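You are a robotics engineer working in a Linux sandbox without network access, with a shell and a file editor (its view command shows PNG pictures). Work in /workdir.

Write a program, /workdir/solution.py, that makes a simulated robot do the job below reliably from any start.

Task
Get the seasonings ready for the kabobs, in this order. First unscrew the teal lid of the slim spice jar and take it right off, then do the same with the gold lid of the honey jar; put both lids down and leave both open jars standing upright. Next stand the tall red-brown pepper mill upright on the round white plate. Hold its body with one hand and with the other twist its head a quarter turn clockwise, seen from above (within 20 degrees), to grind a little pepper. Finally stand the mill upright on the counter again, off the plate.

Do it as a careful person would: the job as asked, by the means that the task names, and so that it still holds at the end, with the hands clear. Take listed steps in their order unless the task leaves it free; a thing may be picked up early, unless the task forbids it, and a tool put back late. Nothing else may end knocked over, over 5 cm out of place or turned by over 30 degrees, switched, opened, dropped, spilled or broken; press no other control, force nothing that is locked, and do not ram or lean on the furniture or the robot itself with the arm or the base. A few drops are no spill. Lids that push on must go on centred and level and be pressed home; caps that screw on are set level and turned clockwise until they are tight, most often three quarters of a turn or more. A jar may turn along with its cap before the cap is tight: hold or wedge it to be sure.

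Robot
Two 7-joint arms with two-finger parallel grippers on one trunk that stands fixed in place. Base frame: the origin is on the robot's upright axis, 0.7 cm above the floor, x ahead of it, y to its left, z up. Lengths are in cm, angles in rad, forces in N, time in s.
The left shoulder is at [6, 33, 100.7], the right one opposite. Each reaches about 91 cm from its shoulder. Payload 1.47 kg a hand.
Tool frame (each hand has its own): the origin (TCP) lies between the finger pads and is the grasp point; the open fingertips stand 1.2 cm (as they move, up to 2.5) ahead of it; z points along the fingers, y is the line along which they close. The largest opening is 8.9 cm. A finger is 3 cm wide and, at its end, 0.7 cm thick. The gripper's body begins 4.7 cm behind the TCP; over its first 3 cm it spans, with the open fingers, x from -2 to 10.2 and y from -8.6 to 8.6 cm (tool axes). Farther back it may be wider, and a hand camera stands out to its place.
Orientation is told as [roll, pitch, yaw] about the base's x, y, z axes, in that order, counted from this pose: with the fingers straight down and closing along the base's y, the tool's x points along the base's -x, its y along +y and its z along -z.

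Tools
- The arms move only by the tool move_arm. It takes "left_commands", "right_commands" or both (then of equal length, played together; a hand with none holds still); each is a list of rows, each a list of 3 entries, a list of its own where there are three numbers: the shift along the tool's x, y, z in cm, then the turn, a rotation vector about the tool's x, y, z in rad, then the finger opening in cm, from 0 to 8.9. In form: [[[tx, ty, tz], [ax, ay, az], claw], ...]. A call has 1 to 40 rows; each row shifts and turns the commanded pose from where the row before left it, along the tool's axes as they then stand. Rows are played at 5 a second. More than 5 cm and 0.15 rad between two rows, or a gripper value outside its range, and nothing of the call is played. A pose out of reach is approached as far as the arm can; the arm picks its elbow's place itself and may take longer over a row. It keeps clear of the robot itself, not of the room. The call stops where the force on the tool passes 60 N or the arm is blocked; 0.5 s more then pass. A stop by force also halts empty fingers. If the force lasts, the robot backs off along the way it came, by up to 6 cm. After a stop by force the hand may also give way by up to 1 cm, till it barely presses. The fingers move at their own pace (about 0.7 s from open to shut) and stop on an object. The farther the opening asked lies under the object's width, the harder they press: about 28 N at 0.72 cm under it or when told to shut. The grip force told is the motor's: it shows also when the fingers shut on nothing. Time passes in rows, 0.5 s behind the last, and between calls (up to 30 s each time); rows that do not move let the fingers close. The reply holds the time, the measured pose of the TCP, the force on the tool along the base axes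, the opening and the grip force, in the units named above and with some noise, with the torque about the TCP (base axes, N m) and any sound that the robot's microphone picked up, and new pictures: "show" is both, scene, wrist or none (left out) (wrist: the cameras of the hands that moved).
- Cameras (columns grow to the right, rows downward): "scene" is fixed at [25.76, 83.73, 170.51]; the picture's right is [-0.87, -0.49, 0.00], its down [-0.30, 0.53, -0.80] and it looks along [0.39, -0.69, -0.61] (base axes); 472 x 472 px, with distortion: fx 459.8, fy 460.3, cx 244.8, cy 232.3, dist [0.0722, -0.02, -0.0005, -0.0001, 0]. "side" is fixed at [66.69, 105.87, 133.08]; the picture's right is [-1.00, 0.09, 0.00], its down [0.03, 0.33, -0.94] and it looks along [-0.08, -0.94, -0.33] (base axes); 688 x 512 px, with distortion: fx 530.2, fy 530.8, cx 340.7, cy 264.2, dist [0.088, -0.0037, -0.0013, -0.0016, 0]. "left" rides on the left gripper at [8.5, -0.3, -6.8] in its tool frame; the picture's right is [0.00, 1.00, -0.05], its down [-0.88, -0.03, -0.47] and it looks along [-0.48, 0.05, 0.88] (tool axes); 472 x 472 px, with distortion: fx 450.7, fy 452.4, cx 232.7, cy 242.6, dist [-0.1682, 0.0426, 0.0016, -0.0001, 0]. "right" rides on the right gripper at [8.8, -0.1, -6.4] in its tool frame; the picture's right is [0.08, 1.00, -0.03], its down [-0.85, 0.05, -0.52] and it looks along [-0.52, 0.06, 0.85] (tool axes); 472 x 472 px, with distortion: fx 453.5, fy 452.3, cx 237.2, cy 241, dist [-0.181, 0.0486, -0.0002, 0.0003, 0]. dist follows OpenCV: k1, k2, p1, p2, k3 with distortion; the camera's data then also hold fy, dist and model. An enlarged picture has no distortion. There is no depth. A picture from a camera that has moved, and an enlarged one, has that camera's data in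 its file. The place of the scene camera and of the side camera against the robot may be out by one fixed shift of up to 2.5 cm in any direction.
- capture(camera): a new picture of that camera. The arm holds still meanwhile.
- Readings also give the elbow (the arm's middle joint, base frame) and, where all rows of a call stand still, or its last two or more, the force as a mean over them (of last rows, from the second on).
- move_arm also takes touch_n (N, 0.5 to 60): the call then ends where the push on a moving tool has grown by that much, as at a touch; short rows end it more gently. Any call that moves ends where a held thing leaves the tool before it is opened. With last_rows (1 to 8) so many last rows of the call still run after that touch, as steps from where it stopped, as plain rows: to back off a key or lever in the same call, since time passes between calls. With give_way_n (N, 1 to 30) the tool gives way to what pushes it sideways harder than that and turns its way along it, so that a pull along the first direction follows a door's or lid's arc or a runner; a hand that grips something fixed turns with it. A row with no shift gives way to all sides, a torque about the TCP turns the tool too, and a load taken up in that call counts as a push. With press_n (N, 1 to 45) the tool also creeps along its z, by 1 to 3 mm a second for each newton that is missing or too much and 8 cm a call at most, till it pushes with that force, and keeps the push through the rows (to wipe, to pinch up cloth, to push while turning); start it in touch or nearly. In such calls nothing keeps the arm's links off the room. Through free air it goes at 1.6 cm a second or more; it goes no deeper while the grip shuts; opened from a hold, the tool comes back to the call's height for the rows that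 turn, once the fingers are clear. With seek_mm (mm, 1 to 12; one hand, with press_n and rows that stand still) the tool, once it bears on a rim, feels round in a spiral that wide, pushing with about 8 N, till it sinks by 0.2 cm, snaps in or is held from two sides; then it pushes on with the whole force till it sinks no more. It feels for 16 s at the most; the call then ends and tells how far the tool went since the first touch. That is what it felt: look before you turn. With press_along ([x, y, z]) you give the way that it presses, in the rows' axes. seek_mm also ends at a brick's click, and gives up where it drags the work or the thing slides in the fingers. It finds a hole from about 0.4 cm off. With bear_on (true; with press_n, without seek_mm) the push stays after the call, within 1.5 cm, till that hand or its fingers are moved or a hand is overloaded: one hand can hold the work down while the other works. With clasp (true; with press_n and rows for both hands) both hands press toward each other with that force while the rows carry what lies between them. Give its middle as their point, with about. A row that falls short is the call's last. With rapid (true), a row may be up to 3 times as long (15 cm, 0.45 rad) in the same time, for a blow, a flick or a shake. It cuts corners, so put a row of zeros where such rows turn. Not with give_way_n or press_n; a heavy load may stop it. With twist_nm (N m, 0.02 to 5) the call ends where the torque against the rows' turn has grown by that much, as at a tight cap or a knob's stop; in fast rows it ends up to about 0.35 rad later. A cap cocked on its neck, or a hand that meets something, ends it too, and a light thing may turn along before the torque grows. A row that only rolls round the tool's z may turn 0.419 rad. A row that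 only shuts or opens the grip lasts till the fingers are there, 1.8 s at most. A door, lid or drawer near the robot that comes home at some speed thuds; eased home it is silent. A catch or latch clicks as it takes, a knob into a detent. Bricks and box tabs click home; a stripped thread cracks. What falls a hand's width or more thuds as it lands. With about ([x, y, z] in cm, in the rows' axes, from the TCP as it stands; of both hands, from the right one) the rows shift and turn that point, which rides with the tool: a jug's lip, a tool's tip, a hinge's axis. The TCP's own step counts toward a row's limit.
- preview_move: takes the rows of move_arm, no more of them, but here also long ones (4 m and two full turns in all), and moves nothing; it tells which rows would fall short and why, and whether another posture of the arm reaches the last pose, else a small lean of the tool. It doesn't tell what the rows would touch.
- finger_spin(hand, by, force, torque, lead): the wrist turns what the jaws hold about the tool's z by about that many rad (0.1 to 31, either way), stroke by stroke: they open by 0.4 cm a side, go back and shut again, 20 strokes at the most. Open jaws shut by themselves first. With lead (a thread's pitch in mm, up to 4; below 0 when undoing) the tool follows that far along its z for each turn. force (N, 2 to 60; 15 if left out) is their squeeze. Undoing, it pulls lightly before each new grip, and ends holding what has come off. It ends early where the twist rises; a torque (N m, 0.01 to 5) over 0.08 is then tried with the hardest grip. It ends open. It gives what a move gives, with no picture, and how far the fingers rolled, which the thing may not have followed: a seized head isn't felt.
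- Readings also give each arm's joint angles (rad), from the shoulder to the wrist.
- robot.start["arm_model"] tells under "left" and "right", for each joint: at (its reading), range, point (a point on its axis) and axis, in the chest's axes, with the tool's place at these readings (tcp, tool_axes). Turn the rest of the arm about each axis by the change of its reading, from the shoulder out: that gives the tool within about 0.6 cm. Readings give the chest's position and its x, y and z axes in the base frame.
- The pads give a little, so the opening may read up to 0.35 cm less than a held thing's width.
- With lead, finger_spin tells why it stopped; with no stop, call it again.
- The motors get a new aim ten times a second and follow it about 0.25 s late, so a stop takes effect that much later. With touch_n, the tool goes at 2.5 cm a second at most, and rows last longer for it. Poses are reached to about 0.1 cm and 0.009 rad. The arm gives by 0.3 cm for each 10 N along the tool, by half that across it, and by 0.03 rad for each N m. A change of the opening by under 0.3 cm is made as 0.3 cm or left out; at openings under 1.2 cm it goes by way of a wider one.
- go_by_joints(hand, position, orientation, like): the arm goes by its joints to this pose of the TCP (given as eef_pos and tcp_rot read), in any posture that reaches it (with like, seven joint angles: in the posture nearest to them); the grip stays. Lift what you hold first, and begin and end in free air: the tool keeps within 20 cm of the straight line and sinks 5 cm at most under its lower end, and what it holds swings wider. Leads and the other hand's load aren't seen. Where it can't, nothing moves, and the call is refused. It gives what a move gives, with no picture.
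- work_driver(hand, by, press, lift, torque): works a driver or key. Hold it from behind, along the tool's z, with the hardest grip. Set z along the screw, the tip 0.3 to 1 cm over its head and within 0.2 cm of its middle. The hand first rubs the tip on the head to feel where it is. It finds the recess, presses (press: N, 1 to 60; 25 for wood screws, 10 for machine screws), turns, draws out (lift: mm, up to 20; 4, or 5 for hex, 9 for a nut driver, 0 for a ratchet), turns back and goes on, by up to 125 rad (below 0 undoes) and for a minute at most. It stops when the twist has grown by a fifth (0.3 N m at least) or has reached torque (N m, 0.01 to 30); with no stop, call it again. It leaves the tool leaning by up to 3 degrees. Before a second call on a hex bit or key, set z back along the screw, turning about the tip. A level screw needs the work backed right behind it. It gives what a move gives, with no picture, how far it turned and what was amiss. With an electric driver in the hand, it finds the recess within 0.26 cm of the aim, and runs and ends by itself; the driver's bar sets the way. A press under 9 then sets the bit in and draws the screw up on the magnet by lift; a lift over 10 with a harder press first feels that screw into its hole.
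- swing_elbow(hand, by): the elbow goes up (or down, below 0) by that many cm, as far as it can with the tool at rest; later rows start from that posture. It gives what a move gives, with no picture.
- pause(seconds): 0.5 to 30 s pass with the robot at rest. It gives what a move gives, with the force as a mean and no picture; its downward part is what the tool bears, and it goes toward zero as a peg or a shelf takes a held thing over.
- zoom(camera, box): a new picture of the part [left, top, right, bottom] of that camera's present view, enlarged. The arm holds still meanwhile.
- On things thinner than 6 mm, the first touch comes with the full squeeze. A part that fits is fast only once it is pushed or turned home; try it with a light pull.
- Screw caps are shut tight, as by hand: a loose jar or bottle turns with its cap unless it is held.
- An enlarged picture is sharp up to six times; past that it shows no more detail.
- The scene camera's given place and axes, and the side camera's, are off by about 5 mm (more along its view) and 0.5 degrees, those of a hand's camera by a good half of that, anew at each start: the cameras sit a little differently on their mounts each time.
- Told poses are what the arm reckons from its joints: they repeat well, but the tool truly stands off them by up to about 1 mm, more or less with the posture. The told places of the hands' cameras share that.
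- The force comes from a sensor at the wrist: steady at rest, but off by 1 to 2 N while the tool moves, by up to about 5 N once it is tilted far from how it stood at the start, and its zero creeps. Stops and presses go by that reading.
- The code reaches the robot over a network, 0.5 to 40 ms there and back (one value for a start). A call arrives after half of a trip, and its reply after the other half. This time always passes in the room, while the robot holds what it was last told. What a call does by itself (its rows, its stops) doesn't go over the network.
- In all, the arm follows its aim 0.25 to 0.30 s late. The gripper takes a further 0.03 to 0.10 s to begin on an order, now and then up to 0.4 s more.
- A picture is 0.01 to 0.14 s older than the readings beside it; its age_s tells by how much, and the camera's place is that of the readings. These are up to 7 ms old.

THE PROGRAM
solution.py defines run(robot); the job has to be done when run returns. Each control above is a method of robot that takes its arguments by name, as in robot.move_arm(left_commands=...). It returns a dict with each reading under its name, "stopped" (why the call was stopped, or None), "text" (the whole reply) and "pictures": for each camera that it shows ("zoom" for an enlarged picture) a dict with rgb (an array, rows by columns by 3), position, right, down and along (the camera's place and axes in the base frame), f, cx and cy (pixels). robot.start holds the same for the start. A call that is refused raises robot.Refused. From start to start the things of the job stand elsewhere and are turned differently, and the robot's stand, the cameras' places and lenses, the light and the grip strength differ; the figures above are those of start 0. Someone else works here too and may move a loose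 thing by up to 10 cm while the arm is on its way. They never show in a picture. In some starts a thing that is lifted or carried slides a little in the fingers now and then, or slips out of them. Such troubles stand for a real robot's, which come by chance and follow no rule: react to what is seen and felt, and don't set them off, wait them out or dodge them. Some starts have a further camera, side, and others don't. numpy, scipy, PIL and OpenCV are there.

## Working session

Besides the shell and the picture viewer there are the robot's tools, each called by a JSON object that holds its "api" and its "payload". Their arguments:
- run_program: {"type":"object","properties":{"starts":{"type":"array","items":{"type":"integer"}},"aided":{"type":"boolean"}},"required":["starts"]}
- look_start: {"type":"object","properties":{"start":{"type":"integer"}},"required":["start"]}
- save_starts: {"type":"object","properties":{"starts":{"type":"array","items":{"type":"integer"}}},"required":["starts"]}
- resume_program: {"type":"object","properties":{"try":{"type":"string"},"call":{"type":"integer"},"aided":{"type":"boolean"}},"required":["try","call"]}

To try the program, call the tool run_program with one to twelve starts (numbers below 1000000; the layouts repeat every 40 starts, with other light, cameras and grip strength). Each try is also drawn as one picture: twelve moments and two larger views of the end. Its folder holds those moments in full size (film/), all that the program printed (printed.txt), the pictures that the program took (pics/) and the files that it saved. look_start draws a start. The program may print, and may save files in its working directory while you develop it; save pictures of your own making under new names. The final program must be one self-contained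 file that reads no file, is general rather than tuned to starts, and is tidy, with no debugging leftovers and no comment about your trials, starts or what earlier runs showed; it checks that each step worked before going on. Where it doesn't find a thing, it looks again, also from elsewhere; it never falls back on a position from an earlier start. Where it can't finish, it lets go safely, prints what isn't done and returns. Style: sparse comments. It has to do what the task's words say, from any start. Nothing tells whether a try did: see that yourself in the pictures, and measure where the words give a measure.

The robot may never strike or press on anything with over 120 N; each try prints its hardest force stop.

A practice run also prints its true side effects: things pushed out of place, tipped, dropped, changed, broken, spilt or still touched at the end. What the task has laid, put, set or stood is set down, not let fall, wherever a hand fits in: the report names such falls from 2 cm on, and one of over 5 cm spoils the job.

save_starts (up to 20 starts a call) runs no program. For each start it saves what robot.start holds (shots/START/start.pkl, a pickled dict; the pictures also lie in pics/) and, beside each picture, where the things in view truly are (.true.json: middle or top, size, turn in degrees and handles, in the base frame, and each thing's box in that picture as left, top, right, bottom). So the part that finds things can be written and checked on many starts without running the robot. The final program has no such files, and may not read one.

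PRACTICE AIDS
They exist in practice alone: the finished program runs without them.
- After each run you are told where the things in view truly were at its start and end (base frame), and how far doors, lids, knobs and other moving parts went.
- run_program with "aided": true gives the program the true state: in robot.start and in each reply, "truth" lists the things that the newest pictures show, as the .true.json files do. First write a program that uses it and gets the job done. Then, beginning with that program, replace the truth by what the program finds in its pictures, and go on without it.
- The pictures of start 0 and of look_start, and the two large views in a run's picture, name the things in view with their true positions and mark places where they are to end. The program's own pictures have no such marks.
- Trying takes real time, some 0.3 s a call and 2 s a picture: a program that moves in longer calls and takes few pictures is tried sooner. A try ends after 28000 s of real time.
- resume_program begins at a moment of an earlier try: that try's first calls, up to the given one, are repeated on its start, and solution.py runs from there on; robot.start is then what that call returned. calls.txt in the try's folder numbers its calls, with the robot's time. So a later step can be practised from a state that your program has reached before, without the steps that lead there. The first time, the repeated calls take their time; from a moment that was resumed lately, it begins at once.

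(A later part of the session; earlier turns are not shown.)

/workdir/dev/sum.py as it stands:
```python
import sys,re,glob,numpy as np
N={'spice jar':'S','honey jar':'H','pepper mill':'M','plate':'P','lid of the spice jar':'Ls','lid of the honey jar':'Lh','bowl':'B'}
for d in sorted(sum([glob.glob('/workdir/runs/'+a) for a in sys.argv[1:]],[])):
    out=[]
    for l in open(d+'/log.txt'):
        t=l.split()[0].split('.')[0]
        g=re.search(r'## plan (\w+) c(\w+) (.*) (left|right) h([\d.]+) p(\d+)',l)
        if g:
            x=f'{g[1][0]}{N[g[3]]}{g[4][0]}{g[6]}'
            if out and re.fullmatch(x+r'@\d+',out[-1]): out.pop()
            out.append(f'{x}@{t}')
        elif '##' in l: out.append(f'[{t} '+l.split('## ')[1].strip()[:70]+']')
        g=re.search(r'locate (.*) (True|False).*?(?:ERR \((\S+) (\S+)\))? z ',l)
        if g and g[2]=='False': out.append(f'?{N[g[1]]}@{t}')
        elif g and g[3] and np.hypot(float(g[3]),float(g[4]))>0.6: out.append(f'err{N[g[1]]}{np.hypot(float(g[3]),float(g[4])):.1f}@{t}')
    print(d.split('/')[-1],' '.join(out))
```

{"api": "run_program", "payload": {"starts": [153,154,156,159,120,122,124,125,129,142], "aided": true}}

```text
start 153: the program ran to its end; ended at 505 s after 288 calls; force stops 0; side effects: none; picture: runs/022_start153/film.png
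truly, at the start (base frame, cm): spice jar middle [58.2, 24.9, 95.7], turned -160.0 degrees; honey jar middle [65.4, -2.1, 95.5], turned 175.0 degrees; pepper mill middle [61.0, -19.1, 100.6], turned 160.0 degrees; side plate middle [56.5, 45.1, 91.7], turned 66.0 degrees; head of the pepper mill middle [61.0, -19.1, 111.9], turned to -0.0 degrees (shut 0.0, open 360.0); long counter top [84.8, -2.4, 90.8], turned 3.0 degrees; lid middle [58.2, 24.9, 100.2], turned -160.0 degrees; lid middle [65.4, -2.1, 100.0], turned 175.0 degrees
truly, at the end (base frame, cm): spice jar middle [58.3, 24.9, 95.7], turned -162.0 degrees; honey jar middle [65.4, -2.3, 95.5], turned 175.0 degrees; pepper mill middle [66.7, 59.3, 100.6], turned -139.0 degrees; side plate middle [56.7, 45.2, 91.7], turned 66.0 degrees; head of the pepper mill middle [66.7, 59.3, 111.9], turned to 89.9 degrees (shut 0.0, open 360.0); long counter top [84.8, -2.4, 90.8], turned 3.0 degrees
truly, parts that move: head of the pepper mill turns from 0 (shut) to 360 (open) degrees: -0 at the start, -0 to 89.9 on the way, 89.9 at the end; kitchen scale tare button slides from 0 (shut) to 2 (open) mm: -0 at the start, -0 to -0 on the way, -0 at the end; baking drawer slides from 0 (shut) to 360 (open) mm: 0 at the start, 0 to 0 on the way, 0 at the end; cutlery drawer slides from 0 (shut) to 360 (open) mm: 0 at the start, 0 to 0 on the way, 0 at the end; pantry drawer slides from 0 (shut) to 360 (open) mm: 0 at the start, 0 to 0 on the way, 0 at the end; foil drawer slides from 0 (shut) to 360 (open) mm: 0 at the start, 0 to 0 on the way, 0 at the end
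505 Done.

start 154: the program ran to its end; ended at 427 s after 240 calls; force stops 0; side effects: none; picture: runs/022_start154/film.png
truly, at the start (base frame, cm): spice jar middle [64.9, 11.5, 95.9], turned 73.0 degrees; honey jar middle [71.5, -3.6, 95.7], turned 35.0 degrees; pepper mill middle [56.2, -2.6, 100.7], turned 41.0 degrees; side plate middle [60.6, 55.2, 91.8], turned -76.0 degrees; head of the pepper mill middle [56.2, -2.6, 112.0], turned to -0.0 degrees (shut 0.0, open 360.0); long counter top [86.4, 3.8, 90.9], turned 5.0 degrees; lid middle [71.5, -3.6, 100.1], turned 35.0 degrees; lid middle [64.9, 11.5, 100.3], turned 73.0 degrees
truly, at the end (base frame, cm): spice jar middle [64.9, 11.5, 95.9], turned 73.0 degrees; honey jar middle [71.6, -3.6, 95.7], turned 38.0 degrees; pepper mill middle [67.0, 70.8, 100.7], turned 92.0 degrees; side plate middle [60.9, 55.3, 91.8], turned -77.0 degrees; head of the pepper mill middle [67.0, 70.8, 112.0], turned to 89.6 degrees (shut 0.0, open 360.0); long counter top [86.4, 3.8, 90.9], turned 5.0 degrees
truly, parts that move: head of the pepper mill turns from 0 (shut) to 360 (open) degrees: -0 at the start, -0 to 89.6 on the way, 89.6 at the end; kitchen scale tare button slides from 0 (shut) to 2 (open) mm: -0 at the start, -0 to -0 on the way, -0 at the end; baking drawer slides from 0 (shut) to 360 (open) mm: 0 at the start, 0 to 0 on the way, 0 at the end; pantry drawer slides from 0 (shut) to 360 (open) mm: 0 at the start, 0 to 0 on the way, 0 at the end; cutlery drawer slides from 0 (shut) to 360 (open) mm: 0 at the start, 0 to 0 on the way, 0 at the end; foil drawer slides from 0 (shut) to 360 (open) mm: 0 at the start, 0 to 0 on the way, 0 at the end
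427 Done.

start 156: the program ran to its end; ended at 466 s after 266 calls; force stops 0; side effects: none; picture: runs/022_start156/film.png
truly, at the start (base frame, cm): spice jar middle [64.2, 28.2, 96.8], turned -146.0 degrees; honey jar middle [68.7, 14.5, 96.6], turned -149.0 degrees; pepper mill middle [61.6, -31.5, 101.7], turned 23.0 degrees; side plate middle [59.8, 43.9, 92.8], turned 28.0 degrees; head of the pepper mill middle [61.6, -31.5, 112.9], turned to -0.0 degrees (shut 0.0, open 360.0); long counter top [85.2, 6.0, 91.8], turned 5.0 degrees; lid middle [64.2, 28.2, 101.3], turned -146.0 degrees; lid middle [68.7, 14.5, 101.1], turned -149.0 degrees
truly, at the end (base frame, cm): spice jar middle [64.3, 28.0, 96.8], turned -136.0 degrees; honey jar middle [68.9, 14.4, 96.6], turned -146.0 degrees; pepper mill middle [59.6, 61.5, 101.7], turned 100.0 degrees; side plate middle [59.9, 43.8, 92.8], turned 27.0 degrees; head of the pepper mill middle [59.6, 61.5, 112.9], turned to 88.8 degrees (shut 0.0, open 360.0); long counter top [85.2, 6.0, 91.8], turned 5.0 degrees
truly, parts that move: head of the pepper mill turns from 0 (shut) to 360 (open) degrees: -0 at the start, -0 to 88.8 on the way, 88.8 at the end; kitchen scale tare button slides from 0 (shut) to 2 (open) mm: -0 at the start, -0 to -0 on the way, -0 at the end; cutlery drawer slides from 0 (shut) to 360 (open) mm: 31.7 at the start, 31.7 to 31.7 on the way, 31.7 at the end; baking drawer slides from 0 (shut) to 360 (open) mm: 0 at the start, 0 to 0 on the way, 0 at the end; pantry drawer slides from 0 (shut) to 360 (open) mm: 0 at the start, 0 to 0 on the way, 0 at the end; foil drawer slides from 0 (shut) to 360 (open) mm: 0 at the start, 0 to 0 on the way, 0 at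 the end
466 Done.

start 159: the program ran to its end; ended at 459 s after 272 calls; force stops 0; side effects: none; picture: runs/022_start159/film.png
truly, at the start (base frame, cm): spice jar middle [75.5, 2.5, 96.5], turned 122.0 degrees; honey jar middle [66.7, -7.6, 96.3], turned -45.0 degrees; pepper mill middle [73.9, -35.5, 101.4], turned 52.0 degrees; side plate middle [62.7, 40.6, 92.5], turned 63.0 degrees; head of the pepper mill middle [73.9, -35.5, 112.7], turned to -0.0 degrees (shut 0.0, open 360.0); long counter top [88.4, -3.0, 91.5], turned 3.0 degrees
truly, at the end (base frame, cm): spice jar middle [75.4, 2.6, 96.5], turned 123.0 degrees; honey jar middle [64.4, -8.6, 96.3], turned -46.0 degrees; pepper mill middle [69.5, 51.7, 101.4], turned 122.0 degrees; side plate middle [67.9, 34.6, 92.5], turned 61.0 degrees; head of the pepper mill middle [69.5, 51.7, 112.7], turned to 89.5 degrees (shut 0.0, open 360.0); long counter top [88.4, -3.0, 91.5], turned 3.0 degrees
truly, parts that move: head of the pepper mill turns from 0 (shut) to 360 (open) degrees: -0 at the start, -0 to 89.5 on the way, 89.5 at the end; kitchen scale tare button slides from 0 (shut) to 2 (open) mm: -0 at the start, -0 to -0 on the way, -0 at the end; baking drawer slides from 0 (shut) to 360 (open) mm: 0 at the start, 0 to 0 on the way, 0 at the end; cutlery drawer slides from 0 (shut) to 360 (open) mm: 0 at the start, 0 to 0 on the way, 0 at the end; pantry drawer slides from 0 (shut) to 360 (open) mm: 0 at the start, 0 to 0 on the way, 0 at the end; foil drawer slides from 0 (shut) to 360 (open) mm: 0 at the start, 0 to 0 on the way, 0 at the end
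294 Setback: the plate is not where it was
459 Done.

start 120: the program ran to its end; ended at 470 s after 268 calls; force stops 0; side effects: none; picture: runs/022_start120/film.png
truly, at the start (base frame, cm): spice jar middle [60.0, 10.9, 95.7], turned 20.0 degrees; honey jar middle [72.2, -6.0, 95.5], turned 77.0 degrees; pepper mill middle [67.9, -37.8, 100.6], turned 44.0 degrees; side plate middle [66.3, 44.6, 91.7], turned -26.0 degrees; head of the pepper mill middle [67.9, -37.8, 111.8], turned to -0.0 degrees (shut 0.0, open 360.0); long counter top [87.6, -4.3, 90.7], turned 0.0 degrees; lid middle [60.0, 10.9, 100.2], turned 20.0 degrees
truly, at the end (base frame, cm): spice jar middle [60.1, 10.9, 95.7], turned 21.0 degrees; honey jar middle [72.5, -6.0, 95.5], turned 77.0 degrees; pepper mill middle [73.1, 60.2, 100.6], turned 121.0 degrees; side plate middle [66.6, 44.6, 91.7], turned -26.0 degrees; head of the pepper mill middle [73.1, 60.2, 111.8], turned to 89.7 degrees (shut 0.0, open 360.0); long counter top [87.6, -4.3, 90.7], turned 0.0 degrees
truly, parts that move: head of the pepper mill turns from 0 (shut) to 360 (open) degrees: -0 at the start, -0.1 to 89.7 on the way, 89.7 at the end; kitchen scale tare button slides from 0 (shut) to 2 (open) mm: -0 at the start, -0 to -0 on the way, -0 at the end; baking drawer slides from 0 (shut) to 360 (open) mm: 0 at the start, 0 to 0 on the way, 0 at the end; cutlery drawer slides from 0 (shut) to 360 (open) mm: 55 at the start, 55 to 55 on the way, 55 at the end; pantry drawer slides from 0 (shut) to 360 (open) mm: 0 at the start, 0 to 0 on the way, 0 at the end; foil drawer slides from 0 (shut) to 360 (open) mm: 69.3 at the start, 69.3 to 69.3 on the way, 69.3 at the end
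470 Done.

start 122: the program ran to its end; ended at 453 s after 255 calls; force stops 0; side effects: none; picture: runs/022_start122/film.png
truly, at the start (base frame, cm): spice jar middle [67.0, 4.4, 96.3], turned -83.0 degrees; honey jar middle [65.7, -13.1, 96.1], turned 131.0 degrees; pepper mill middle [63.8, -24.5, 101.1], turned 112.0 degrees; side plate middle [64.6, 32.3, 92.3], turned 77.0 degrees; head of the pepper mill middle [63.8, -24.5, 112.4], turned to -0.0 degrees (shut 0.0, open 360.0); long counter top [85.1, -12.1, 91.3], turned -6.0 degrees; lid middle [65.7, -13.1, 100.5], turned 131.0 degrees; lid middle [67.0, 4.4, 100.7], turned -83.0 degrees
truly, at the end (base frame, cm): spice jar middle [66.9, 4.5, 96.3], turned -82.0 degrees; honey jar middle [65.7, -13.1, 96.1], turned 130.0 degrees; pepper mill middle [67.3, 48.8, 101.1], turned 170.0 degrees; side plate middle [64.9, 32.4, 92.3], turned 77.0 degrees; head of the pepper mill middle [67.3, 48.8, 112.4], turned to 89.4 degrees (shut 0.0, open 360.0); long counter top [85.1, -12.1, 91.3], turned -6.0 degrees
truly, parts that move: head of the pepper mill turns from 0 (shut) to 360 (open) degrees: -0 at the start, -0.1 to 89.4 on the way, 89.4 at the end; kitchen scale tare button slides from 0 (shut) to 2 (open) mm: -0 at the start, -0 to -0 on the way, -0 at the end; baking drawer slides from 0 (shut) to 360 (open) mm: 0 at the start, 0 to 0 on the way, 0 at the end; cutlery drawer slides from 0 (shut) to 360 (open) mm: 0 at the start, 0 to 0 on the way, 0 at the end; pantry drawer slides from 0 (shut) to 360 (open) mm: 0 at the start, 0 to 0 on the way, 0 at the end; foil drawer slides from 0 (shut) to 360 (open) mm: 0 at the start, 0 to 0 on the way, 0 at the end
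452 Done.

start 124: the program ran to its end; ended at 508 s after 286 calls; force stops 0; side effects: none; picture: runs/022_start124/film.png
truly, at the start (base frame, cm): spice jar middle [68.7, 13.4, 96.2], turned 21.0 degrees; honey jar middle [68.2, -2.3, 96.0], turned -167.0 degrees; pepper mill middle [56.0, -27.6, 101.0], turned -55.0 degrees; side plate middle [67.2, 44.9, 92.2], turned 118.0 degrees; head of the pepper mill middle [56.0, -27.6, 112.3], turned to -0.0 degrees (shut 0.0, open 360.0); long counter top [86.1, -8.4, 91.2], turned -2.0 degrees; lid middle [68.2, -2.3, 100.4], turned -167.0 degrees
truly, at the end (base frame, cm): spice jar middle [68.7, 13.3, 96.2], turned 32.0 degrees; honey jar middle [68.3, -2.5, 96.0], turned -168.0 degrees; pepper mill middle [74.8, 59.9, 101.0], turned 18.0 degrees; side plate middle [67.4, 44.5, 92.2], turned 119.0 degrees; head of the pepper mill middle [74.8, 59.9, 112.3], turned to 89.8 degrees (shut 0.0, open 360.0); long counter top [86.1, -8.4, 91.2], turned -2.0 degrees
truly, parts that move: head of the pepper mill turns from 0 (shut) to 360 (open) degrees: -0 at the start, -0.1 to 89.8 on the way, 89.8 at the end; kitchen scale tare button slides from 0 (shut) to 2 (open) mm: -0 at the start, -0 to -0 on the way, -0 at the end; cutlery drawer slides from 0 (shut) to 360 (open) mm: 0 at the start, 0 to 0 on the way, 0 at the end; baking drawer slides from 0 (shut) to 360 (open) mm: 0 at the start, 0 to 0 on the way, 0 at the end; pantry drawer slides from 0 (shut) to 360 (open) mm: 0 at the start, 0 to 0 on the way, 0 at the end; foil drawer slides from 0 (shut) to 360 (open) mm: 0 at the start, 0 to 0 on the way, 0 at the end
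508 Done.

start 125: the program ran to its end; ended at 485 s after 276 calls; force stops 0; side effects: none; picture: runs/022_start125/film.png
truly, at the start (base frame, cm): spice jar middle [53.7, 17.5, 96.3], turned -109.0 degrees; honey jar middle [70.5, 9.7, 96.1], turned 9.0 degrees; pepper mill middle [57.2, 5.4, 101.1], turned 57.0 degrees; side plate middle [58.7, 36.1, 92.3], turned -87.0 degrees; head of the pepper mill middle [57.2, 5.4, 112.4], turned to -0.0 degrees (shut 0.0, open 360.0); long counter top [84.9, 7.4, 91.3], turned 7.0 degrees; lid middle [53.7, 17.5, 100.7], turned -109.0 degrees
truly, at the end (base frame, cm): spice jar middle [53.6, 17.5, 96.3], turned -117.0 degrees; honey jar middle [70.6, 9.7, 96.1], turned -3.0 degrees; pepper mill middle [57.8, 58.6, 101.1], turned 95.0 degrees; side plate middle [58.7, 36.2, 92.3], turned -87.0 degrees; head of the pepper mill middle [57.8, 58.6, 112.4], turned to 89.9 degrees (shut 0.0, open 360.0); long counter top [84.9, 7.4, 91.3], turned 7.0 degrees
truly, parts that move: head of the pepper mill turns from 0 (shut) to 360 (open) degrees: -0 at the start, -0 to 89.9 on the way, 89.9 at the end; kitchen scale tare button slides from 0 (shut) to 2 (open) mm: -0 at the start, -0 to -0 on the way, -0 at the end; baking drawer slides from 0 (shut) to 360 (open) mm: 0 at the start, 0 to 0 on the way, 0 at the end; cutlery drawer slides from 0 (shut) to 360 (open) mm: 0 at the start, 0 to 0 on the way, 0 at the end; pantry drawer slides from 0 (shut) to 360 (open) mm: 0 at the start, 0 to 0 on the way, 0 at the end
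485 Done.

start 129: the program ran to its end; ended at 389 s after 216 calls; force stops 0; side effects: none; picture: runs/022_start129/film.png
truly, at the start (base frame, cm): spice jar middle [58.5, -46.8, 95.5], turned -29.0 degrees; honey jar middle [42.0, -42.1, 95.3], turned -62.0 degrees; pepper mill middle [39.3, -57.6, 100.3], turned 125.0 degrees; side plate middle [69.6, -14.6, 91.5], turned 98.0 degrees; head of the pepper mill middle [39.3, -57.6, 111.6], turned to -0.0 degrees (shut 0.0, open 360.0); long counter top [63.1, -60.3, 90.5], turned -39.0 degrees; lid middle [42.0, -42.1, 99.8], turned -62.0 degrees
truly, at the end (base frame, cm): spice jar middle [58.5, -46.9, 95.5], turned -30.0 degrees; honey jar middle [41.8, -42.3, 95.3], turned -64.0 degrees; pepper mill middle [81.5, 2.3, 100.3], turned -169.0 degrees; side plate middle [69.6, -14.6, 91.5], turned 98.0 degrees; head of the pepper mill middle [81.5, 2.3, 111.6], turned to 89.6 degrees (shut 0.0, open 360.0); long counter top [63.1, -60.3, 90.5], turned -39.0 degrees; mixing bowl middle [60.2, -69.9, 96.3], turned -39.0 degrees; raw kabob mix middle [60.2, -69.9, 93.1]; lid middle [51.7, -35.6, 91.2], turned -116.0 degrees; zucchini strip middle [69.2, -46.7, 91.7], turned 43.0 degrees
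truly, parts that move: head of the pepper mill turns from 0 (shut) to 360 (open) degrees: -0 at the start, -0 to 89.6 on the way, 89.6 at the end; kitchen scale tare button slides from 0 (shut) to 2 (open) mm: -0 at the start, -0 to -0 on the way, -0 at the end; baking drawer slides from 0 (shut) to 360 (open) mm: 0 at the start, 0 to 0 on the way, 0 at the end; cutlery drawer slides from 0 (shut) to 360 (open) mm: 0 at the start, 0 to 0 on the way, 0 at the end
193 Setback: the left hand fell short of its aim
389 Done.

start 142: the program ran to its end; ended at 405 s after 230 calls; force stops 0; side effects: none; picture: runs/022_start142/film.png
truly, at the start (base frame, cm): spice jar middle [50.3, -44.7, 97.3], turned -17.0 degrees; honey jar middle [40.3, -38.4, 97.1], turned 81.0 degrees; pepper mill middle [42.9, -55.9, 102.2], turned 118.0 degrees; side plate middle [70.8, -12.4, 93.3], turned -37.0 degrees; head of the pepper mill middle [42.9, -55.9, 113.5], turned to -0.0 degrees (shut 0.0, open 360.0); long counter top [61.4, -60.1, 92.3], turned -44.0 degrees; lid middle [40.3, -38.4, 101.6], turned 81.0 degrees
truly, at the end (base frame, cm): spice jar middle [50.5, -44.7, 97.3], turned -18.0 degrees; honey jar middle [40.2, -38.4, 97.1], turned 80.0 degrees; pepper mill middle [84.1, -2.1, 102.2], turned 172.0 degrees; side plate middle [70.8, -12.2, 93.3], turned -37.0 degrees; head of the pepper mill middle [84.1, -2.1, 113.5], turned to 89.2 degrees (shut 0.0, open 360.0); long counter top [61.4, -60.1, 92.3], turned -44.0 degrees; mixing bowl middle [57.7, -69.4, 98.1], turned -44.0 degrees; raw kabob mix middle [57.7, -69.4, 94.9]; lid middle [51.6, -31.8, 93.0], turned 24.0 degrees; zucchini strip middle [68.8, -47.1, 93.5],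 turned 38.0 degrees; raw beef kabob middle [39.2, -83.3, 94.0]; zucchini strip middle [71.3, -52.9, 93.6], turned 43.0 degrees
truly, parts that move: head of the pepper mill turns from 0 (shut) to 360 (open) degrees: -0 at the start, -0 to 89.2 on the way, 89.2 at the end; kitchen scale tare button slides from 0 (shut) to 2 (open) mm: -0 at the start, -0 to -0 on the way, -0 at the end; cutlery drawer slides from 0 (shut) to 360 (open) mm: 0 at the start, 0 to 0 on the way, 0 at the end; baking drawer slides from 0 (shut) to 360 (open) mm: 0 at the start, 0 to 0 on the way, 0 at the end; foil drawer slides from 0 (shut) to 360 (open) mm: 0 at the start, 0 to 0 on the way, 0 at the end
405 Done.
```

```bash
cd /workdir && ls && wc -l src/*.py && export OMP_NUM_THREADS=1 OPENBLAS_NUM_THREADS=1 && python dev/sum.py '022_*' | tail -60
```

```text
__pycache__
dev
pics
runs
shots
solution.py
src
src_v1
src_v2
src_v3
start0
tab.py
   73 src/a_head.py
  327 src/b_see.py
  181 src/c_arm.py
  431 src/d_plan.py
  496 src/e_job.py
 1508 total
022_start120 cSr25@43 uSr12@85 cHr25@157 uHl12@180 cSr25@254 cHr25@280 sPl60@303 cMr25@330 gMr14@372 cMl14@404 sPl60@436 [469 Done.]
022_start122 cSl25@42 uSl12@86 cSl25@158 cMr14@181 uHl12@209 sPl60@286 cMr14@307 gMr14@350 cMl14@397 sPl60@426 [452 Done.]
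022_start124 cSl25@43 uSl12@86 cHl25@165 uHl12@188 sPl60@265 cMl25@292 gMr14@335 cMl14@375 cHl25@404 sPl60@431 cSl25@455 ?M@494 [508 Done.]
022_start125 cMr14@42 cSr25@81 uSr12@107 cHl68@180 cMr14@212 uHr12@238 cSl50@314 cHr25@339 cMl25@366 gMr14@411 cMl14@448 [484 Done.]
022_start129 cSr68@38 uSl12@77 cSr68@158 uHl12@180 [192 Setback: the left hand fell short of its aim] uHl12@201 cMr68@271 gMl14@312 cMl14@352 [389 Done.]
022_start142 cSr68@37 uSl12@75 cSr68@158 uHl12@183 sPr60@257 cMr50@279 gMl14@316 cMl14@353 sPr60@377 [404 Done.]
022_start153 cSr25@43 uSr12@85 cHr25@152 cMr14@175 uHl12@199 sPl60@276 cMr25@303 gMr14@346 cMl14@390 cHr25@419 sPl60@444 cSr25@468 [505 Done.]
022_start154 uSr12@41 cHr25@131 uHl12@152 cHr25@233 sPl60@259 cMr14@282 gMr14@319 cMl14@363 sPl60@393 [427 Done.]
022_start156 cSl25@42 uSr12@80 cHl68@155 uHl12@183 sPl60@253 cMr25@277 gMr14@315 cMl14@360 sPl60@391 cSl25@409 cHr25@432 [466 Done.]
022_start159 cSl25@41 uSr12@81 cSl25@153 cHl25@182 uHl12@206 sPl60@280 ?P@293 [293 Setback: the plate is not where it was] sPl60@302 cMr25@321 gMr14@364 cMl14@400 sPl60@429 [458 Done.]
```

```bash
cd /workdir && cat src/a_head.py src/b_see.py
```

```text
"""Opens the spice jar and the honey jar, then grinds pepper on the plate.

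Lengths are in cm and angles in degrees. A pose is (x, y, z, heading, pitch): the fingers
close along a level line and point along the heading, pitch degrees below the horizon.
"""
from collections import defaultdict
from contextlib import contextmanager
from dataclasses import dataclass
from functools import lru_cache, partial
from itertools import combinations, product

import cv2
import numpy as np
from scipy import ndimage
from scipy.optimize import least_squares
from scipy.sparse import csr_matrix
from scipy.sparse.csgraph import dijkstra
from scipy.spatial import cKDTree
from scipy.spatial.transform import Rotation

FINGERS_DOWN = np.diag([-1.0, 1.0, -1.0])
USUAL_COUNTER_HEIGHT = 91.0

LID_SEAT = 8.6
HEAD_HEIGHT = 21.1
HEAD_WIDTH = 5.6
PLATE_FLOOR = 0.65
SPICE_PROFILE = [(0.1, 2.0), (0.4, 2.15), (7.0, 2.15), (8.0, 1.6), (9.9, 1.6)]
HONEY_PROFILE = [(0.1, 3.2), (0.6, 3.47), (6.6, 3.47), (7.8, 2.6), (9.5, 2.6)]
MILL_PROFILE = [(0, 2.85), (1.5, 2.9), (2.6, 2.85), (3.5, 2.6), (6, 2.3), (8.5, 2.0), (11, 1.9), (14, 2.0),
                (18, 2.3), (19.7, 2.35), (20.4, 2.55), (21.1, 2.82), (21.8, 2.6), (22.4, 1.9)]


class Setback(Exception):
    """A step did not work out; it may be tried again."""


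def unit(heading):
    a = np.radians(heading)
    return np.stack([np.cos(a), np.sin(a)], -1)


def bearing(vector):
    return np.degrees(np.arctan2(vector[..., 1], vector[..., 0]))


def length(vector):
    return np.linalg.norm(vector, axis=-1)


def ramp(value, zero, one):
    return np.clip((value - zero) / (one - zero), 0, 1)


def at_height(xy, z):
    xy = np.asarray(xy, float)
    return np.stack(np.broadcast_arrays(xy[..., 0], xy[..., 1], z), -1)


def blur(image, sigma):
    return cv2.GaussianBlur(image, (0, 0), sigma)


def morph(mask, operation, radius):
    kernel = cv2.getStructuringElement(cv2.MORPH_ELLIPSE, (2 * radius + 1, 2 * radius + 1))
    return cv2.morphologyEx(mask.astype(np.uint8), operation, kernel) > 0


def sample(image, pixels):
    """Values of a one-channel image at (column, row) positions."""
    return ndimage.map_coordinates(image, [pixels[..., 1], pixels[..., 0]], order=1, mode="nearest")


# ---------------------------------------------------------------- seeing

class View:
    """A hand camera's picture with its geometry."""

    def __init__(self, picture, hand, tcp, tool, gap):
        self.hand = hand
        self.picture = picture["rgb"]
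        self.counter_rgb = None
        self.focal = np.array([picture["f"], picture.get("fy", picture["f"])])
        self.centre = np.array([picture["cx"], picture["cy"]])
        self.dist = np.array(picture.get("dist", np.zeros(5)), float)
        self.told_eye = np.array(picture["position"], float)
        self.told_axes = np.column_stack([picture["right"], picture["down"], picture["along"]])
        self.remount(np.zeros(6))
        self.clear = np.zeros(self.picture.shape[:2], np.uint8)
        self.clear[2:-2, 2:-2] = 1
        for side in (-1, 1):
            corners = product((-1.7, 1.7), (side * (gap / 2 - 0.5), side * (gap / 2 + 2)), (-4, fingertip(gap) + 0.5))
            self.fill(self.clear, tcp + np.array(list(corners)) @ tool.T, 0)

    def remount(self, error):
        self.eye = self.told_eye + self.told_axes @ error[:3]
        self.axes = self.told_axes @ Rotation.from_rotvec(error[3:]).as_matrix()

    def rays(self, points):
        return (points - self.eye) @ self.axes

    def hits(self, rays, z):
        ways = rays @ self.axes.T
        return (self.eye + ways * (z - self.eye[2]) / ways[:, 2:])[:, :2]

    def project(self, points):
        rays = self.rays(points)
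        depth = np.maximum(rays[..., 2], 0.5)
        x, y = rays[..., 0] / depth, rays[..., 1] / depth
        k1, k2, p1, p2, k3 = self.dist
        rr = np.minimum(x * x + y * y, 1)
        gain = 1 + rr * (k1 + rr * (k2 + rr * k3))
        bent = [x * gain + 2 * p1 * x * y + p2 * (rr + 2 * x * x), y * gain + p1 * (rr + 2 * y * y) + 2 * p2 * x * y]
        return (np.stack(bent, -1) * self.focal + self.centre).astype(np.float32)

    def shows(self, pixels):
        columns, rows = np.moveaxis(np.int32(pixels + 0.5), -1, 0)
        return self.clear[rows.clip(0, len(self.clear) - 1), columns.clip(0, self.clear.shape[1] - 1)] > 0

    def fill(self, mask, points, value):
        hull = cv2.convexHull(np.round(self.project(points).reshape(-1, 2) * 16).astype(np.int32))
        cv2.fillConvexPoly(mask, hull, value, shift=4)

    def rgb(self):
        return blur(np.float32(self.picture), 0.8)

    def tones(self):
        """Redness, yellowness and lightness against the counter, which cancels light and colour cast."""
        r, g, b = np.moveaxis(np.log((self.rgb() + 4) / (np.float32(self.counter_rgb) + 4)), -1, 0)
        return r - g, g - b, g

    @lru_cache(maxsize=24)
    def likeness(self, colour):
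        (red, yellow, light), rgb = self.tones(), self.rgb()
        glare = ramp(rgb[..., 0], 205, 235) * ramp(rgb[..., 1], 170, 210)
        if colour == "teal":
            return ramp(red, -0.22, -0.45) * ramp(yellow, 0.3, 0.15) * ramp(yellow, -0.6, -0.4) * (1 - glare)
        if colour == "gold":
            gold = ramp(yellow, 0.12, 0.35) * ramp(abs(red), 0.45, 0.25) * ramp(light, -0.9, -0.1)
            return np.maximum(gold, 0.8 * glare)
        if colour == "red":
            return ramp(red, 0.22, 0.5)
        return np.maximum(ramp(light, 0.45, 0.9) * ramp(yellow, 0.25, 0.1) * ramp(red, 0.15, 0), glare)

    @lru_cache(maxsize=24)
    def edges(self, level):
        """The two components of clean, oriented edges, the coarser the higher the level."""
        sigma = 0.6 * 1.5 ** level
        tones = blur(np.dstack(self.tones()) * np.float32([2, 1, 1]), sigma)
        u, v = (cv2.Sobel(tones, -1, dx, 1 - dx, scale=(sigma + 0.8) / 3) for dx in (1, 0))
        uu, vv, uv = (blur(term.sum(-1), 1.6 * sigma) for term in (u * u, v * v, u * v))
        return np.stack([uu - vv, 2 * uv]) / (uu + vv + 0.2 * np.sqrt(uu + vv) + 1e-4)


class Shape:
    """An upright round thing, from its (height, radius) profile; glass has no colour."""

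    def __init__(self, colour, profile, spread=0.015):
        self.colour, self.spread = colour, spread
        heights, radii = np.array(profile, float).T
        self.heights = np.union1d(heights, np.arange(heights[0], heights[-1], 0.5))
        self.radii = np.interp(self.heights, heights, radii)
        self.rings = at_height(self.radii[:, None, None] * unit(np.arange(0, 360, 6)), self.heights[:, None])
        self.fringe = min(0.32, 1.3 / radii.max())

    def hides(self, eye, points):
        """Whether the lines of sight to these points, both taken from the foot, meet the shape."""
        ways = points - eye[:, None]
        shares = (self.heights[::4] - eye[:, None, 2:]) / (ways[..., 2:] - 1e-6)
        crossings = eye[:, None, None, :2] + shares[..., None] * ways[:, :, None, :2]
        return (length(crossings) < (1 + self.fringe / 2) * self.radii[::4]).any(-1)

    def votes(self, views, feet):
        """How well the colour fills the shape, and ends with it, with its foot at each of these places."""
        levels = np.unique(np.linspace(len(self.heights) - 1, 0, 1 + len(self.heights) // 8).astype(int))
        surface = self.rings[levels, ::5].reshape(-1, 3)
        inner, outer = (surface * [k, k, 1] for k in (1 - self.fringe, 1 + self.fringe))
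        total, weight = np.zeros(len(feet)), np.full(len(feet), 0.2)
        for view in views:
            like = blur(view.likeness(self.colour), 1.5)
            near = np.flatnonzero(view.shows(view.project(feet[:, None] + inner[::6])).any(1))
            inside, outside = (view.project(feet[near, None] + points) for points in (inner, outer))
            seen, beside = view.shows(inside), view.shows(outside) & ~self.hides(view.eye - feet[near], outer)
            spill = (beside * sample(like, outside)).sum(1) / (beside.sum(1) + 0.1)
            total[near] += (seen * sample(like, inside)).mean(1) * (1 - 0.9 * spill)
            weight[near] += seen.mean(1)
        return total / weight

    def rim_votes(self, views, feet):
        """How well the top ring follows edges, with the foot at each of these places."""
        total, weight = np.zeros(len(feet)), np.full(len(feet), 0.3)
        for view in views:
            pixels = view.project(feet[:, None] + self.rings[-1, ::2])
            slope = unit(2 * bearing(np.roll(pixels, 1, 1) - np.roll(pixels, -1, 1)))
            edges = np.stack([sample(blur(part, 3), pixels) for part in view.edges(1)], -1)
            seen = view.shows(pixels)
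            total -= 2 * (seen * (edges * slope).sum(-1)).mean(1)
            weight += seen.mean(1)
        return total / weight

    def outline(self, view, foot, size):
        """Points spread evenly along the silhouette in sight, with their pixels and outward normals."""
        rings = foot + self.rings * [size, size, 1]
        mask = np.zeros(view.clear.shape, np.uint8)
        for k in range(max(len(rings) - 1, 1)):
            view.fill(mask, rings[k:k + 2], 1)
        border = np.vstack([np.zeros((1, 1, 2)), *cv2.findContours(mask, cv2.RETR_EXTERNAL, cv2.CHAIN_APPROX_NONE)[0]])
        border = border[np.linspace(0, len(border) - 1, max(100, len(border) // 8)).astype(int), 0]
        pixels = view.project(rings).reshape(-1, 2)
        picked = cKDTree(pixels).query(border[view.shows(border)])[1]
        soft, pixels = blur(np.float32(mask), 2.5), pixels[picked]
        normals = np.stack([sample(soft, pixels - d) - sample(soft, pixels + d) for d in np.eye(2)], -1)
        return self.rings.reshape(-1, 3)[picked], pixels, normals / (length(normals)[:, None] + 1e-6)

    def agreement(self, views, state, steps):
        """How well the silhouette lies on edges, for each step from this (x, y, z, size)."""
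        states, total, count = (state + steps)[:, None], np.zeros(len(steps)), 0
        for view in views:
            points, _, normals = self.outline(view, state[:3], state[3])
            if len(points) < 10:
                continue
            scale = view.focal[0] / length(state[:3] + points - view.eye)
            pixels = view.project(states[..., :3] + points + (states[..., 3:] - 1) * points * [1, 1, 0])
            level = int(np.clip(np.log(np.median(scale) / 8) / np.log(1.5), 0, 5))
            straight, slanted = (sample(part, pixels) for part in view.edges(level))
            score = straight * (normals[:, 0] ** 2 - normals[:, 1] ** 2) + slanted * 2 * normals.prod(1)
            if self.colour:
                like, out = blur(view.likeness(self.colour), 1), normals * (0.3 * scale[:, None] + 1)
                score *= (1 - 0.7 * sample(like, pixels + out)) * (0.7 + 0.3 * sample(like, pixels - out))
            total, count = total + score.sum(1), count + len(points)
        return total / max(count, 55)

    def fit(self, views, foot):
        """Lays the silhouette on the pictures' edges: gives the agreement, the foot and the size."""
        views = [view for view in views if view.shows(view.project(foot + self.rings[::4, ::5])).any()]
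        start = state = np.r_[foot, 1.0]
        wide, few, three = np.linspace(-1.5, 1.5, 21), np.linspace(-1, 1, 5), np.arange(-1, 2)
        coarse = (wide, wide, [0], self.spread * few if self.spread > 0.02 else [0])
        for axes in [coarse] + [(k * few, k * few, k / 2 * three, k / 20 * three) for k in (0.3, 0.3, 0.2, 0.08)]:
            steps = np.array(list(product(*axes)))
            strain = ((state + steps - start) / [7, 7, 2, 9 * self.spread]) ** 2
            scores = self.agreement(views, state, steps) - strain.sum(1)
            state = state + steps[scores.argmax()]
        return scores.max(), state[:3], state[3]

    def candidates(self, views, feet, expected):
        if expected is not None:
            yield self.fit(views, expected)
        if len(feet):
            vote = self.votes if self.colour else self.rim_votes
            votes = np.concatenate([vote(views, part) for part in np.array_split(feet, 1 + len(feet) // 1000)])
            for _ in range(8):
                if votes.max() > 0.15:
                    foot = feet[votes.argmax()]
                    votes[length(feet - foot) < 2.5] = 0
                    yield self.fit(views, foot)

    def find(self, views, feet, expected):
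        """The foot and the size of the best match; the expected place needs less proof."""
        best, found = 0, None
        for score, foot, size in self.candidates(views, feet, expected):
            near = 0 if expected is None else ramp(length(foot - expected), 1.6, 0.8)
            merit = score + near * (0.1 if self.colour else 0.4)
            plausible = not self.colour or near * score > 0.6 or self.votes(views, foot[None])[0] > 0.15
            if plausible and score > 0.45 - 0.15 * near and merit > best:
                best, found = merit, (foot, size)
            if near == 1 and best > 0.7:
                break
        return found


class Counter:
    """The counter top, found from where its speckles agree between views."""

    CELL = 0.2
    CORNER = np.array([0.0, -100.0])
    MOUNT_SPREAD = np.array([0.3, 0.3, 0.4, 0.004, 0.004, 0.004])

    def __init__(self):
        self.xy = self.CORNER + self.CELL * np.stack(np.mgrid[:550, :1000], -1)
        self.z = USUAL_COUNTER_HEIGHT
        self.mounts = {"left": np.zeros(6), "right": np.zeros(6)}
        self.views, self.speckles, self.ties = [], [], []
        self.inward, self.edge = unit(0), 0.0
        self.bare = self.room = None

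    def depth(self, xy):
        """Distance behind the front edge."""
        return xy[..., :2] @ self.inward - self.edge

    def place(self, depth, along):
        return (self.edge + depth) * self.inward + along * unit(bearing(self.inward) + 90)

    def places(self):
        """Where things may stand."""
        xy = self.xy[::4, ::4].reshape(-1, 2)
        return xy[(self.depth(xy) > 0) & (self.depth(xy) < 45)]

    def room_at(self, xy):
        """Distance to the trays, the bowls and the counter's ends."""
        return sample(self.room, ((xy[..., :2] - self.CORNER) / self.CELL)[..., ::-1])

    def flatten(self, view):
        """The view's fine texture, laid on the counter's plane."""
        pixels = np.concatenate([view.project(at_height(strip, self.z)) for strip in np.array_split(self.xy, 20)])
        grey = np.log(view.rgb() @ np.float32([0.6, 0.3, 0.1]) + 8)
        flat = cv2.remap(grey, pixels, None, cv2.INTER_LINEAR, borderMode=cv2.BORDER_REPLICATE)
        flat -= blur(flat, 2)
        return flat / (np.sqrt(blur(flat * flat, 3)) + 0.01) * cv2.remap(view.clear, pixels, None, cv2.INTER_NEAREST)

    def match(self, first, second):
        """Pairs of places that show the same speckles in two flattened views."""
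        def peak(before, top, after):
            return (before - after) / (2 * (before - 2 * top + after))

        shared = ndimage.minimum_filter((first * second != 0)[::5, ::5], 9, mode="constant")[::5, ::5]
        pairs = []
        for r, c in np.argwhere(shared[:-1, :-1]) * 25:
            score = cv2.matchTemplate(second[r - 25:r + 26, c - 25:c + 26], first[r - 12:r + 13, c - 12:c + 13],
                                      cv2.TM_CCORR_NORMED)
            p, q = np.unravel_index(score.argmax(), score.shape)
            if score[p, q] > 0.6 and 0 < p < 26 and 0 < q < 26 and (score > 0.7 * score[p, q]).sum() < 10:
                shift = [p - 13 + peak(*score[p - 1:p + 2, q]), q - 13 + peak(*score[p, q - 1:q + 2])]
                pairs.append([self.xy[r, c], self.xy[r, c] + self.CELL * np.array(shift)])
        return at_height(np.reshape(pairs, (-1, 2, 2)), self.z)

    def register(self, view, keep):
        """Ties a view to the earlier ones, which refines the counter's height and the cameras' mounts."""
        flat = self.flatten(view)
        for other, speckles in zip(self.views, self.speckles):
            pairs = self.match(flat, speckles)
            if len(pairs) > 3:
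                self.ties.append((view, view.rays(pairs[:, 0]), other, other.rays(pairs[:, 1])))
        if keep:
            self.views.append(view)
            self.speckles.append(flat)

    def adjust(self):
        def gaps(x):
            self.z = x[0]
            self.mounts = {"left": x[1:7] * self.MOUNT_SPREAD, "right": x[7:] * self.MOUNT_SPREAD}
            for view in views:
                view.remount(self.mounts[view.hand])
            return np.vstack([a.hits(rays_a, self.z) - b.hits(rays_b, self.z) for a, rays_a, b, rays_b in self.ties])

        if not self.ties:
            raise Setback("the counter top was not found")
        views = {tie[0] for tie in self.ties} | set(self.views)
        x = np.r_[self.z, self.mounts["left"] / self.MOUNT_SPREAD, self.mounts["right"] / self.MOUNT_SPREAD]
        for width in (2, 0.6, 0.25, 0.15):
            trust = 1 / (1 + (length(gaps(x))[:, None] / width) ** 2)
            x = least_squares(lambda v: np.r_[(gaps(v) * trust).ravel(), 0.15 * v[1:]], x, max_nfev=4).x
        gaps(x)
        self.speckles = [self.flatten(view) for view in self.views]

    def trace(self):
        """Finds the bare top and its front edge."""
        slopes = [(cv2.Sobel(s, -1, 1, 0), cv2.Sobel(s, -1, 0, 1)) for s in self.speckles]
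        energies = [blur(u * u + v * v, 4) + 1 for u, v in slopes]
        agreed = np.zeros(self.xy.shape[:2], bool)
        for ((u1, v1), e1), ((u2, v2), e2) in combinations(zip(slopes, energies), 2):
            if (u1 * u2).any():
                uu, vv, uv = blur(u1 * u2, 4), blur(v1 * v2, 4), blur(u1 * v2 + v1 * u2, 4)
                # A straight edge agrees in one direction only, speckles in all.
                agreed |= uu + vv - np.hypot(uu - vv, uv) > 0.4 * np.sqrt(e1 * e2)
        self.bare = morph(morph(agreed, cv2.MORPH_CLOSE, 2), cv2.MORPH_OPEN, 8)
        columns = np.flatnonzero(self.bare.any(0))
        points = self.xy[self.bare.argmax(0)[columns], columns]
        if len(points) < 60:
            raise Setback("the counter top was not found")
        best = 0
        for heading in np.arange(-70, 70, 0.2):
            counts = np.histogram(points @ unit(heading), 1000, (0, 100))[0]
            counts = ndimage.gaussian_filter1d(counts.astype(float), 2.5)
            if counts.max() > best:
                best, self.inward, self.edge = counts.max(), unit(heading), counts.argmax() * 0.1

    def chart(self, things):
        """Maps the room that the job's own things have on the counter."""
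        between = np.zeros(self.bare.shape, np.uint8)
        cells = np.int32([(thing.xy - self.CORNER)[::-1] / self.CELL for thing in things])
        cv2.fillConvexPoly(between, cv2.convexHull(cells), 1)
        free = self.bare | morph(between, cv2.MORPH_DILATE, 15)
        for thing in things:
            free |= length(self.xy - thing.xy) < thing.radius + 1.5
        front = self.depth(self.xy) < 1
        free = morph(free | front, cv2.MORPH_CLOSE, 4)
        free = morph(ndimage.binary_fill_holes(morph(free, cv2.MORPH_OPEN, 6)), cv2.MORPH_OPEN, 16)
        self.room = ndimage.distance_transform_edt(free | front) * self.CELL

    def colour(self, hand):
        """The bare top's colour, as this hand's camera tells it."""
        points, colours = at_height(self.xy[::4, ::4][self.bare[::4, ::4]], self.z), []
        for view in self.views:
            if view.hand == hand:
                pixels = view.project(points)
                columns, rows = pixels[view.shows(pixels)].astype(int).T
                colours.append(view.rgb()[rows, columns])
        return np.median(np.vstack(colours), axis=0)
```

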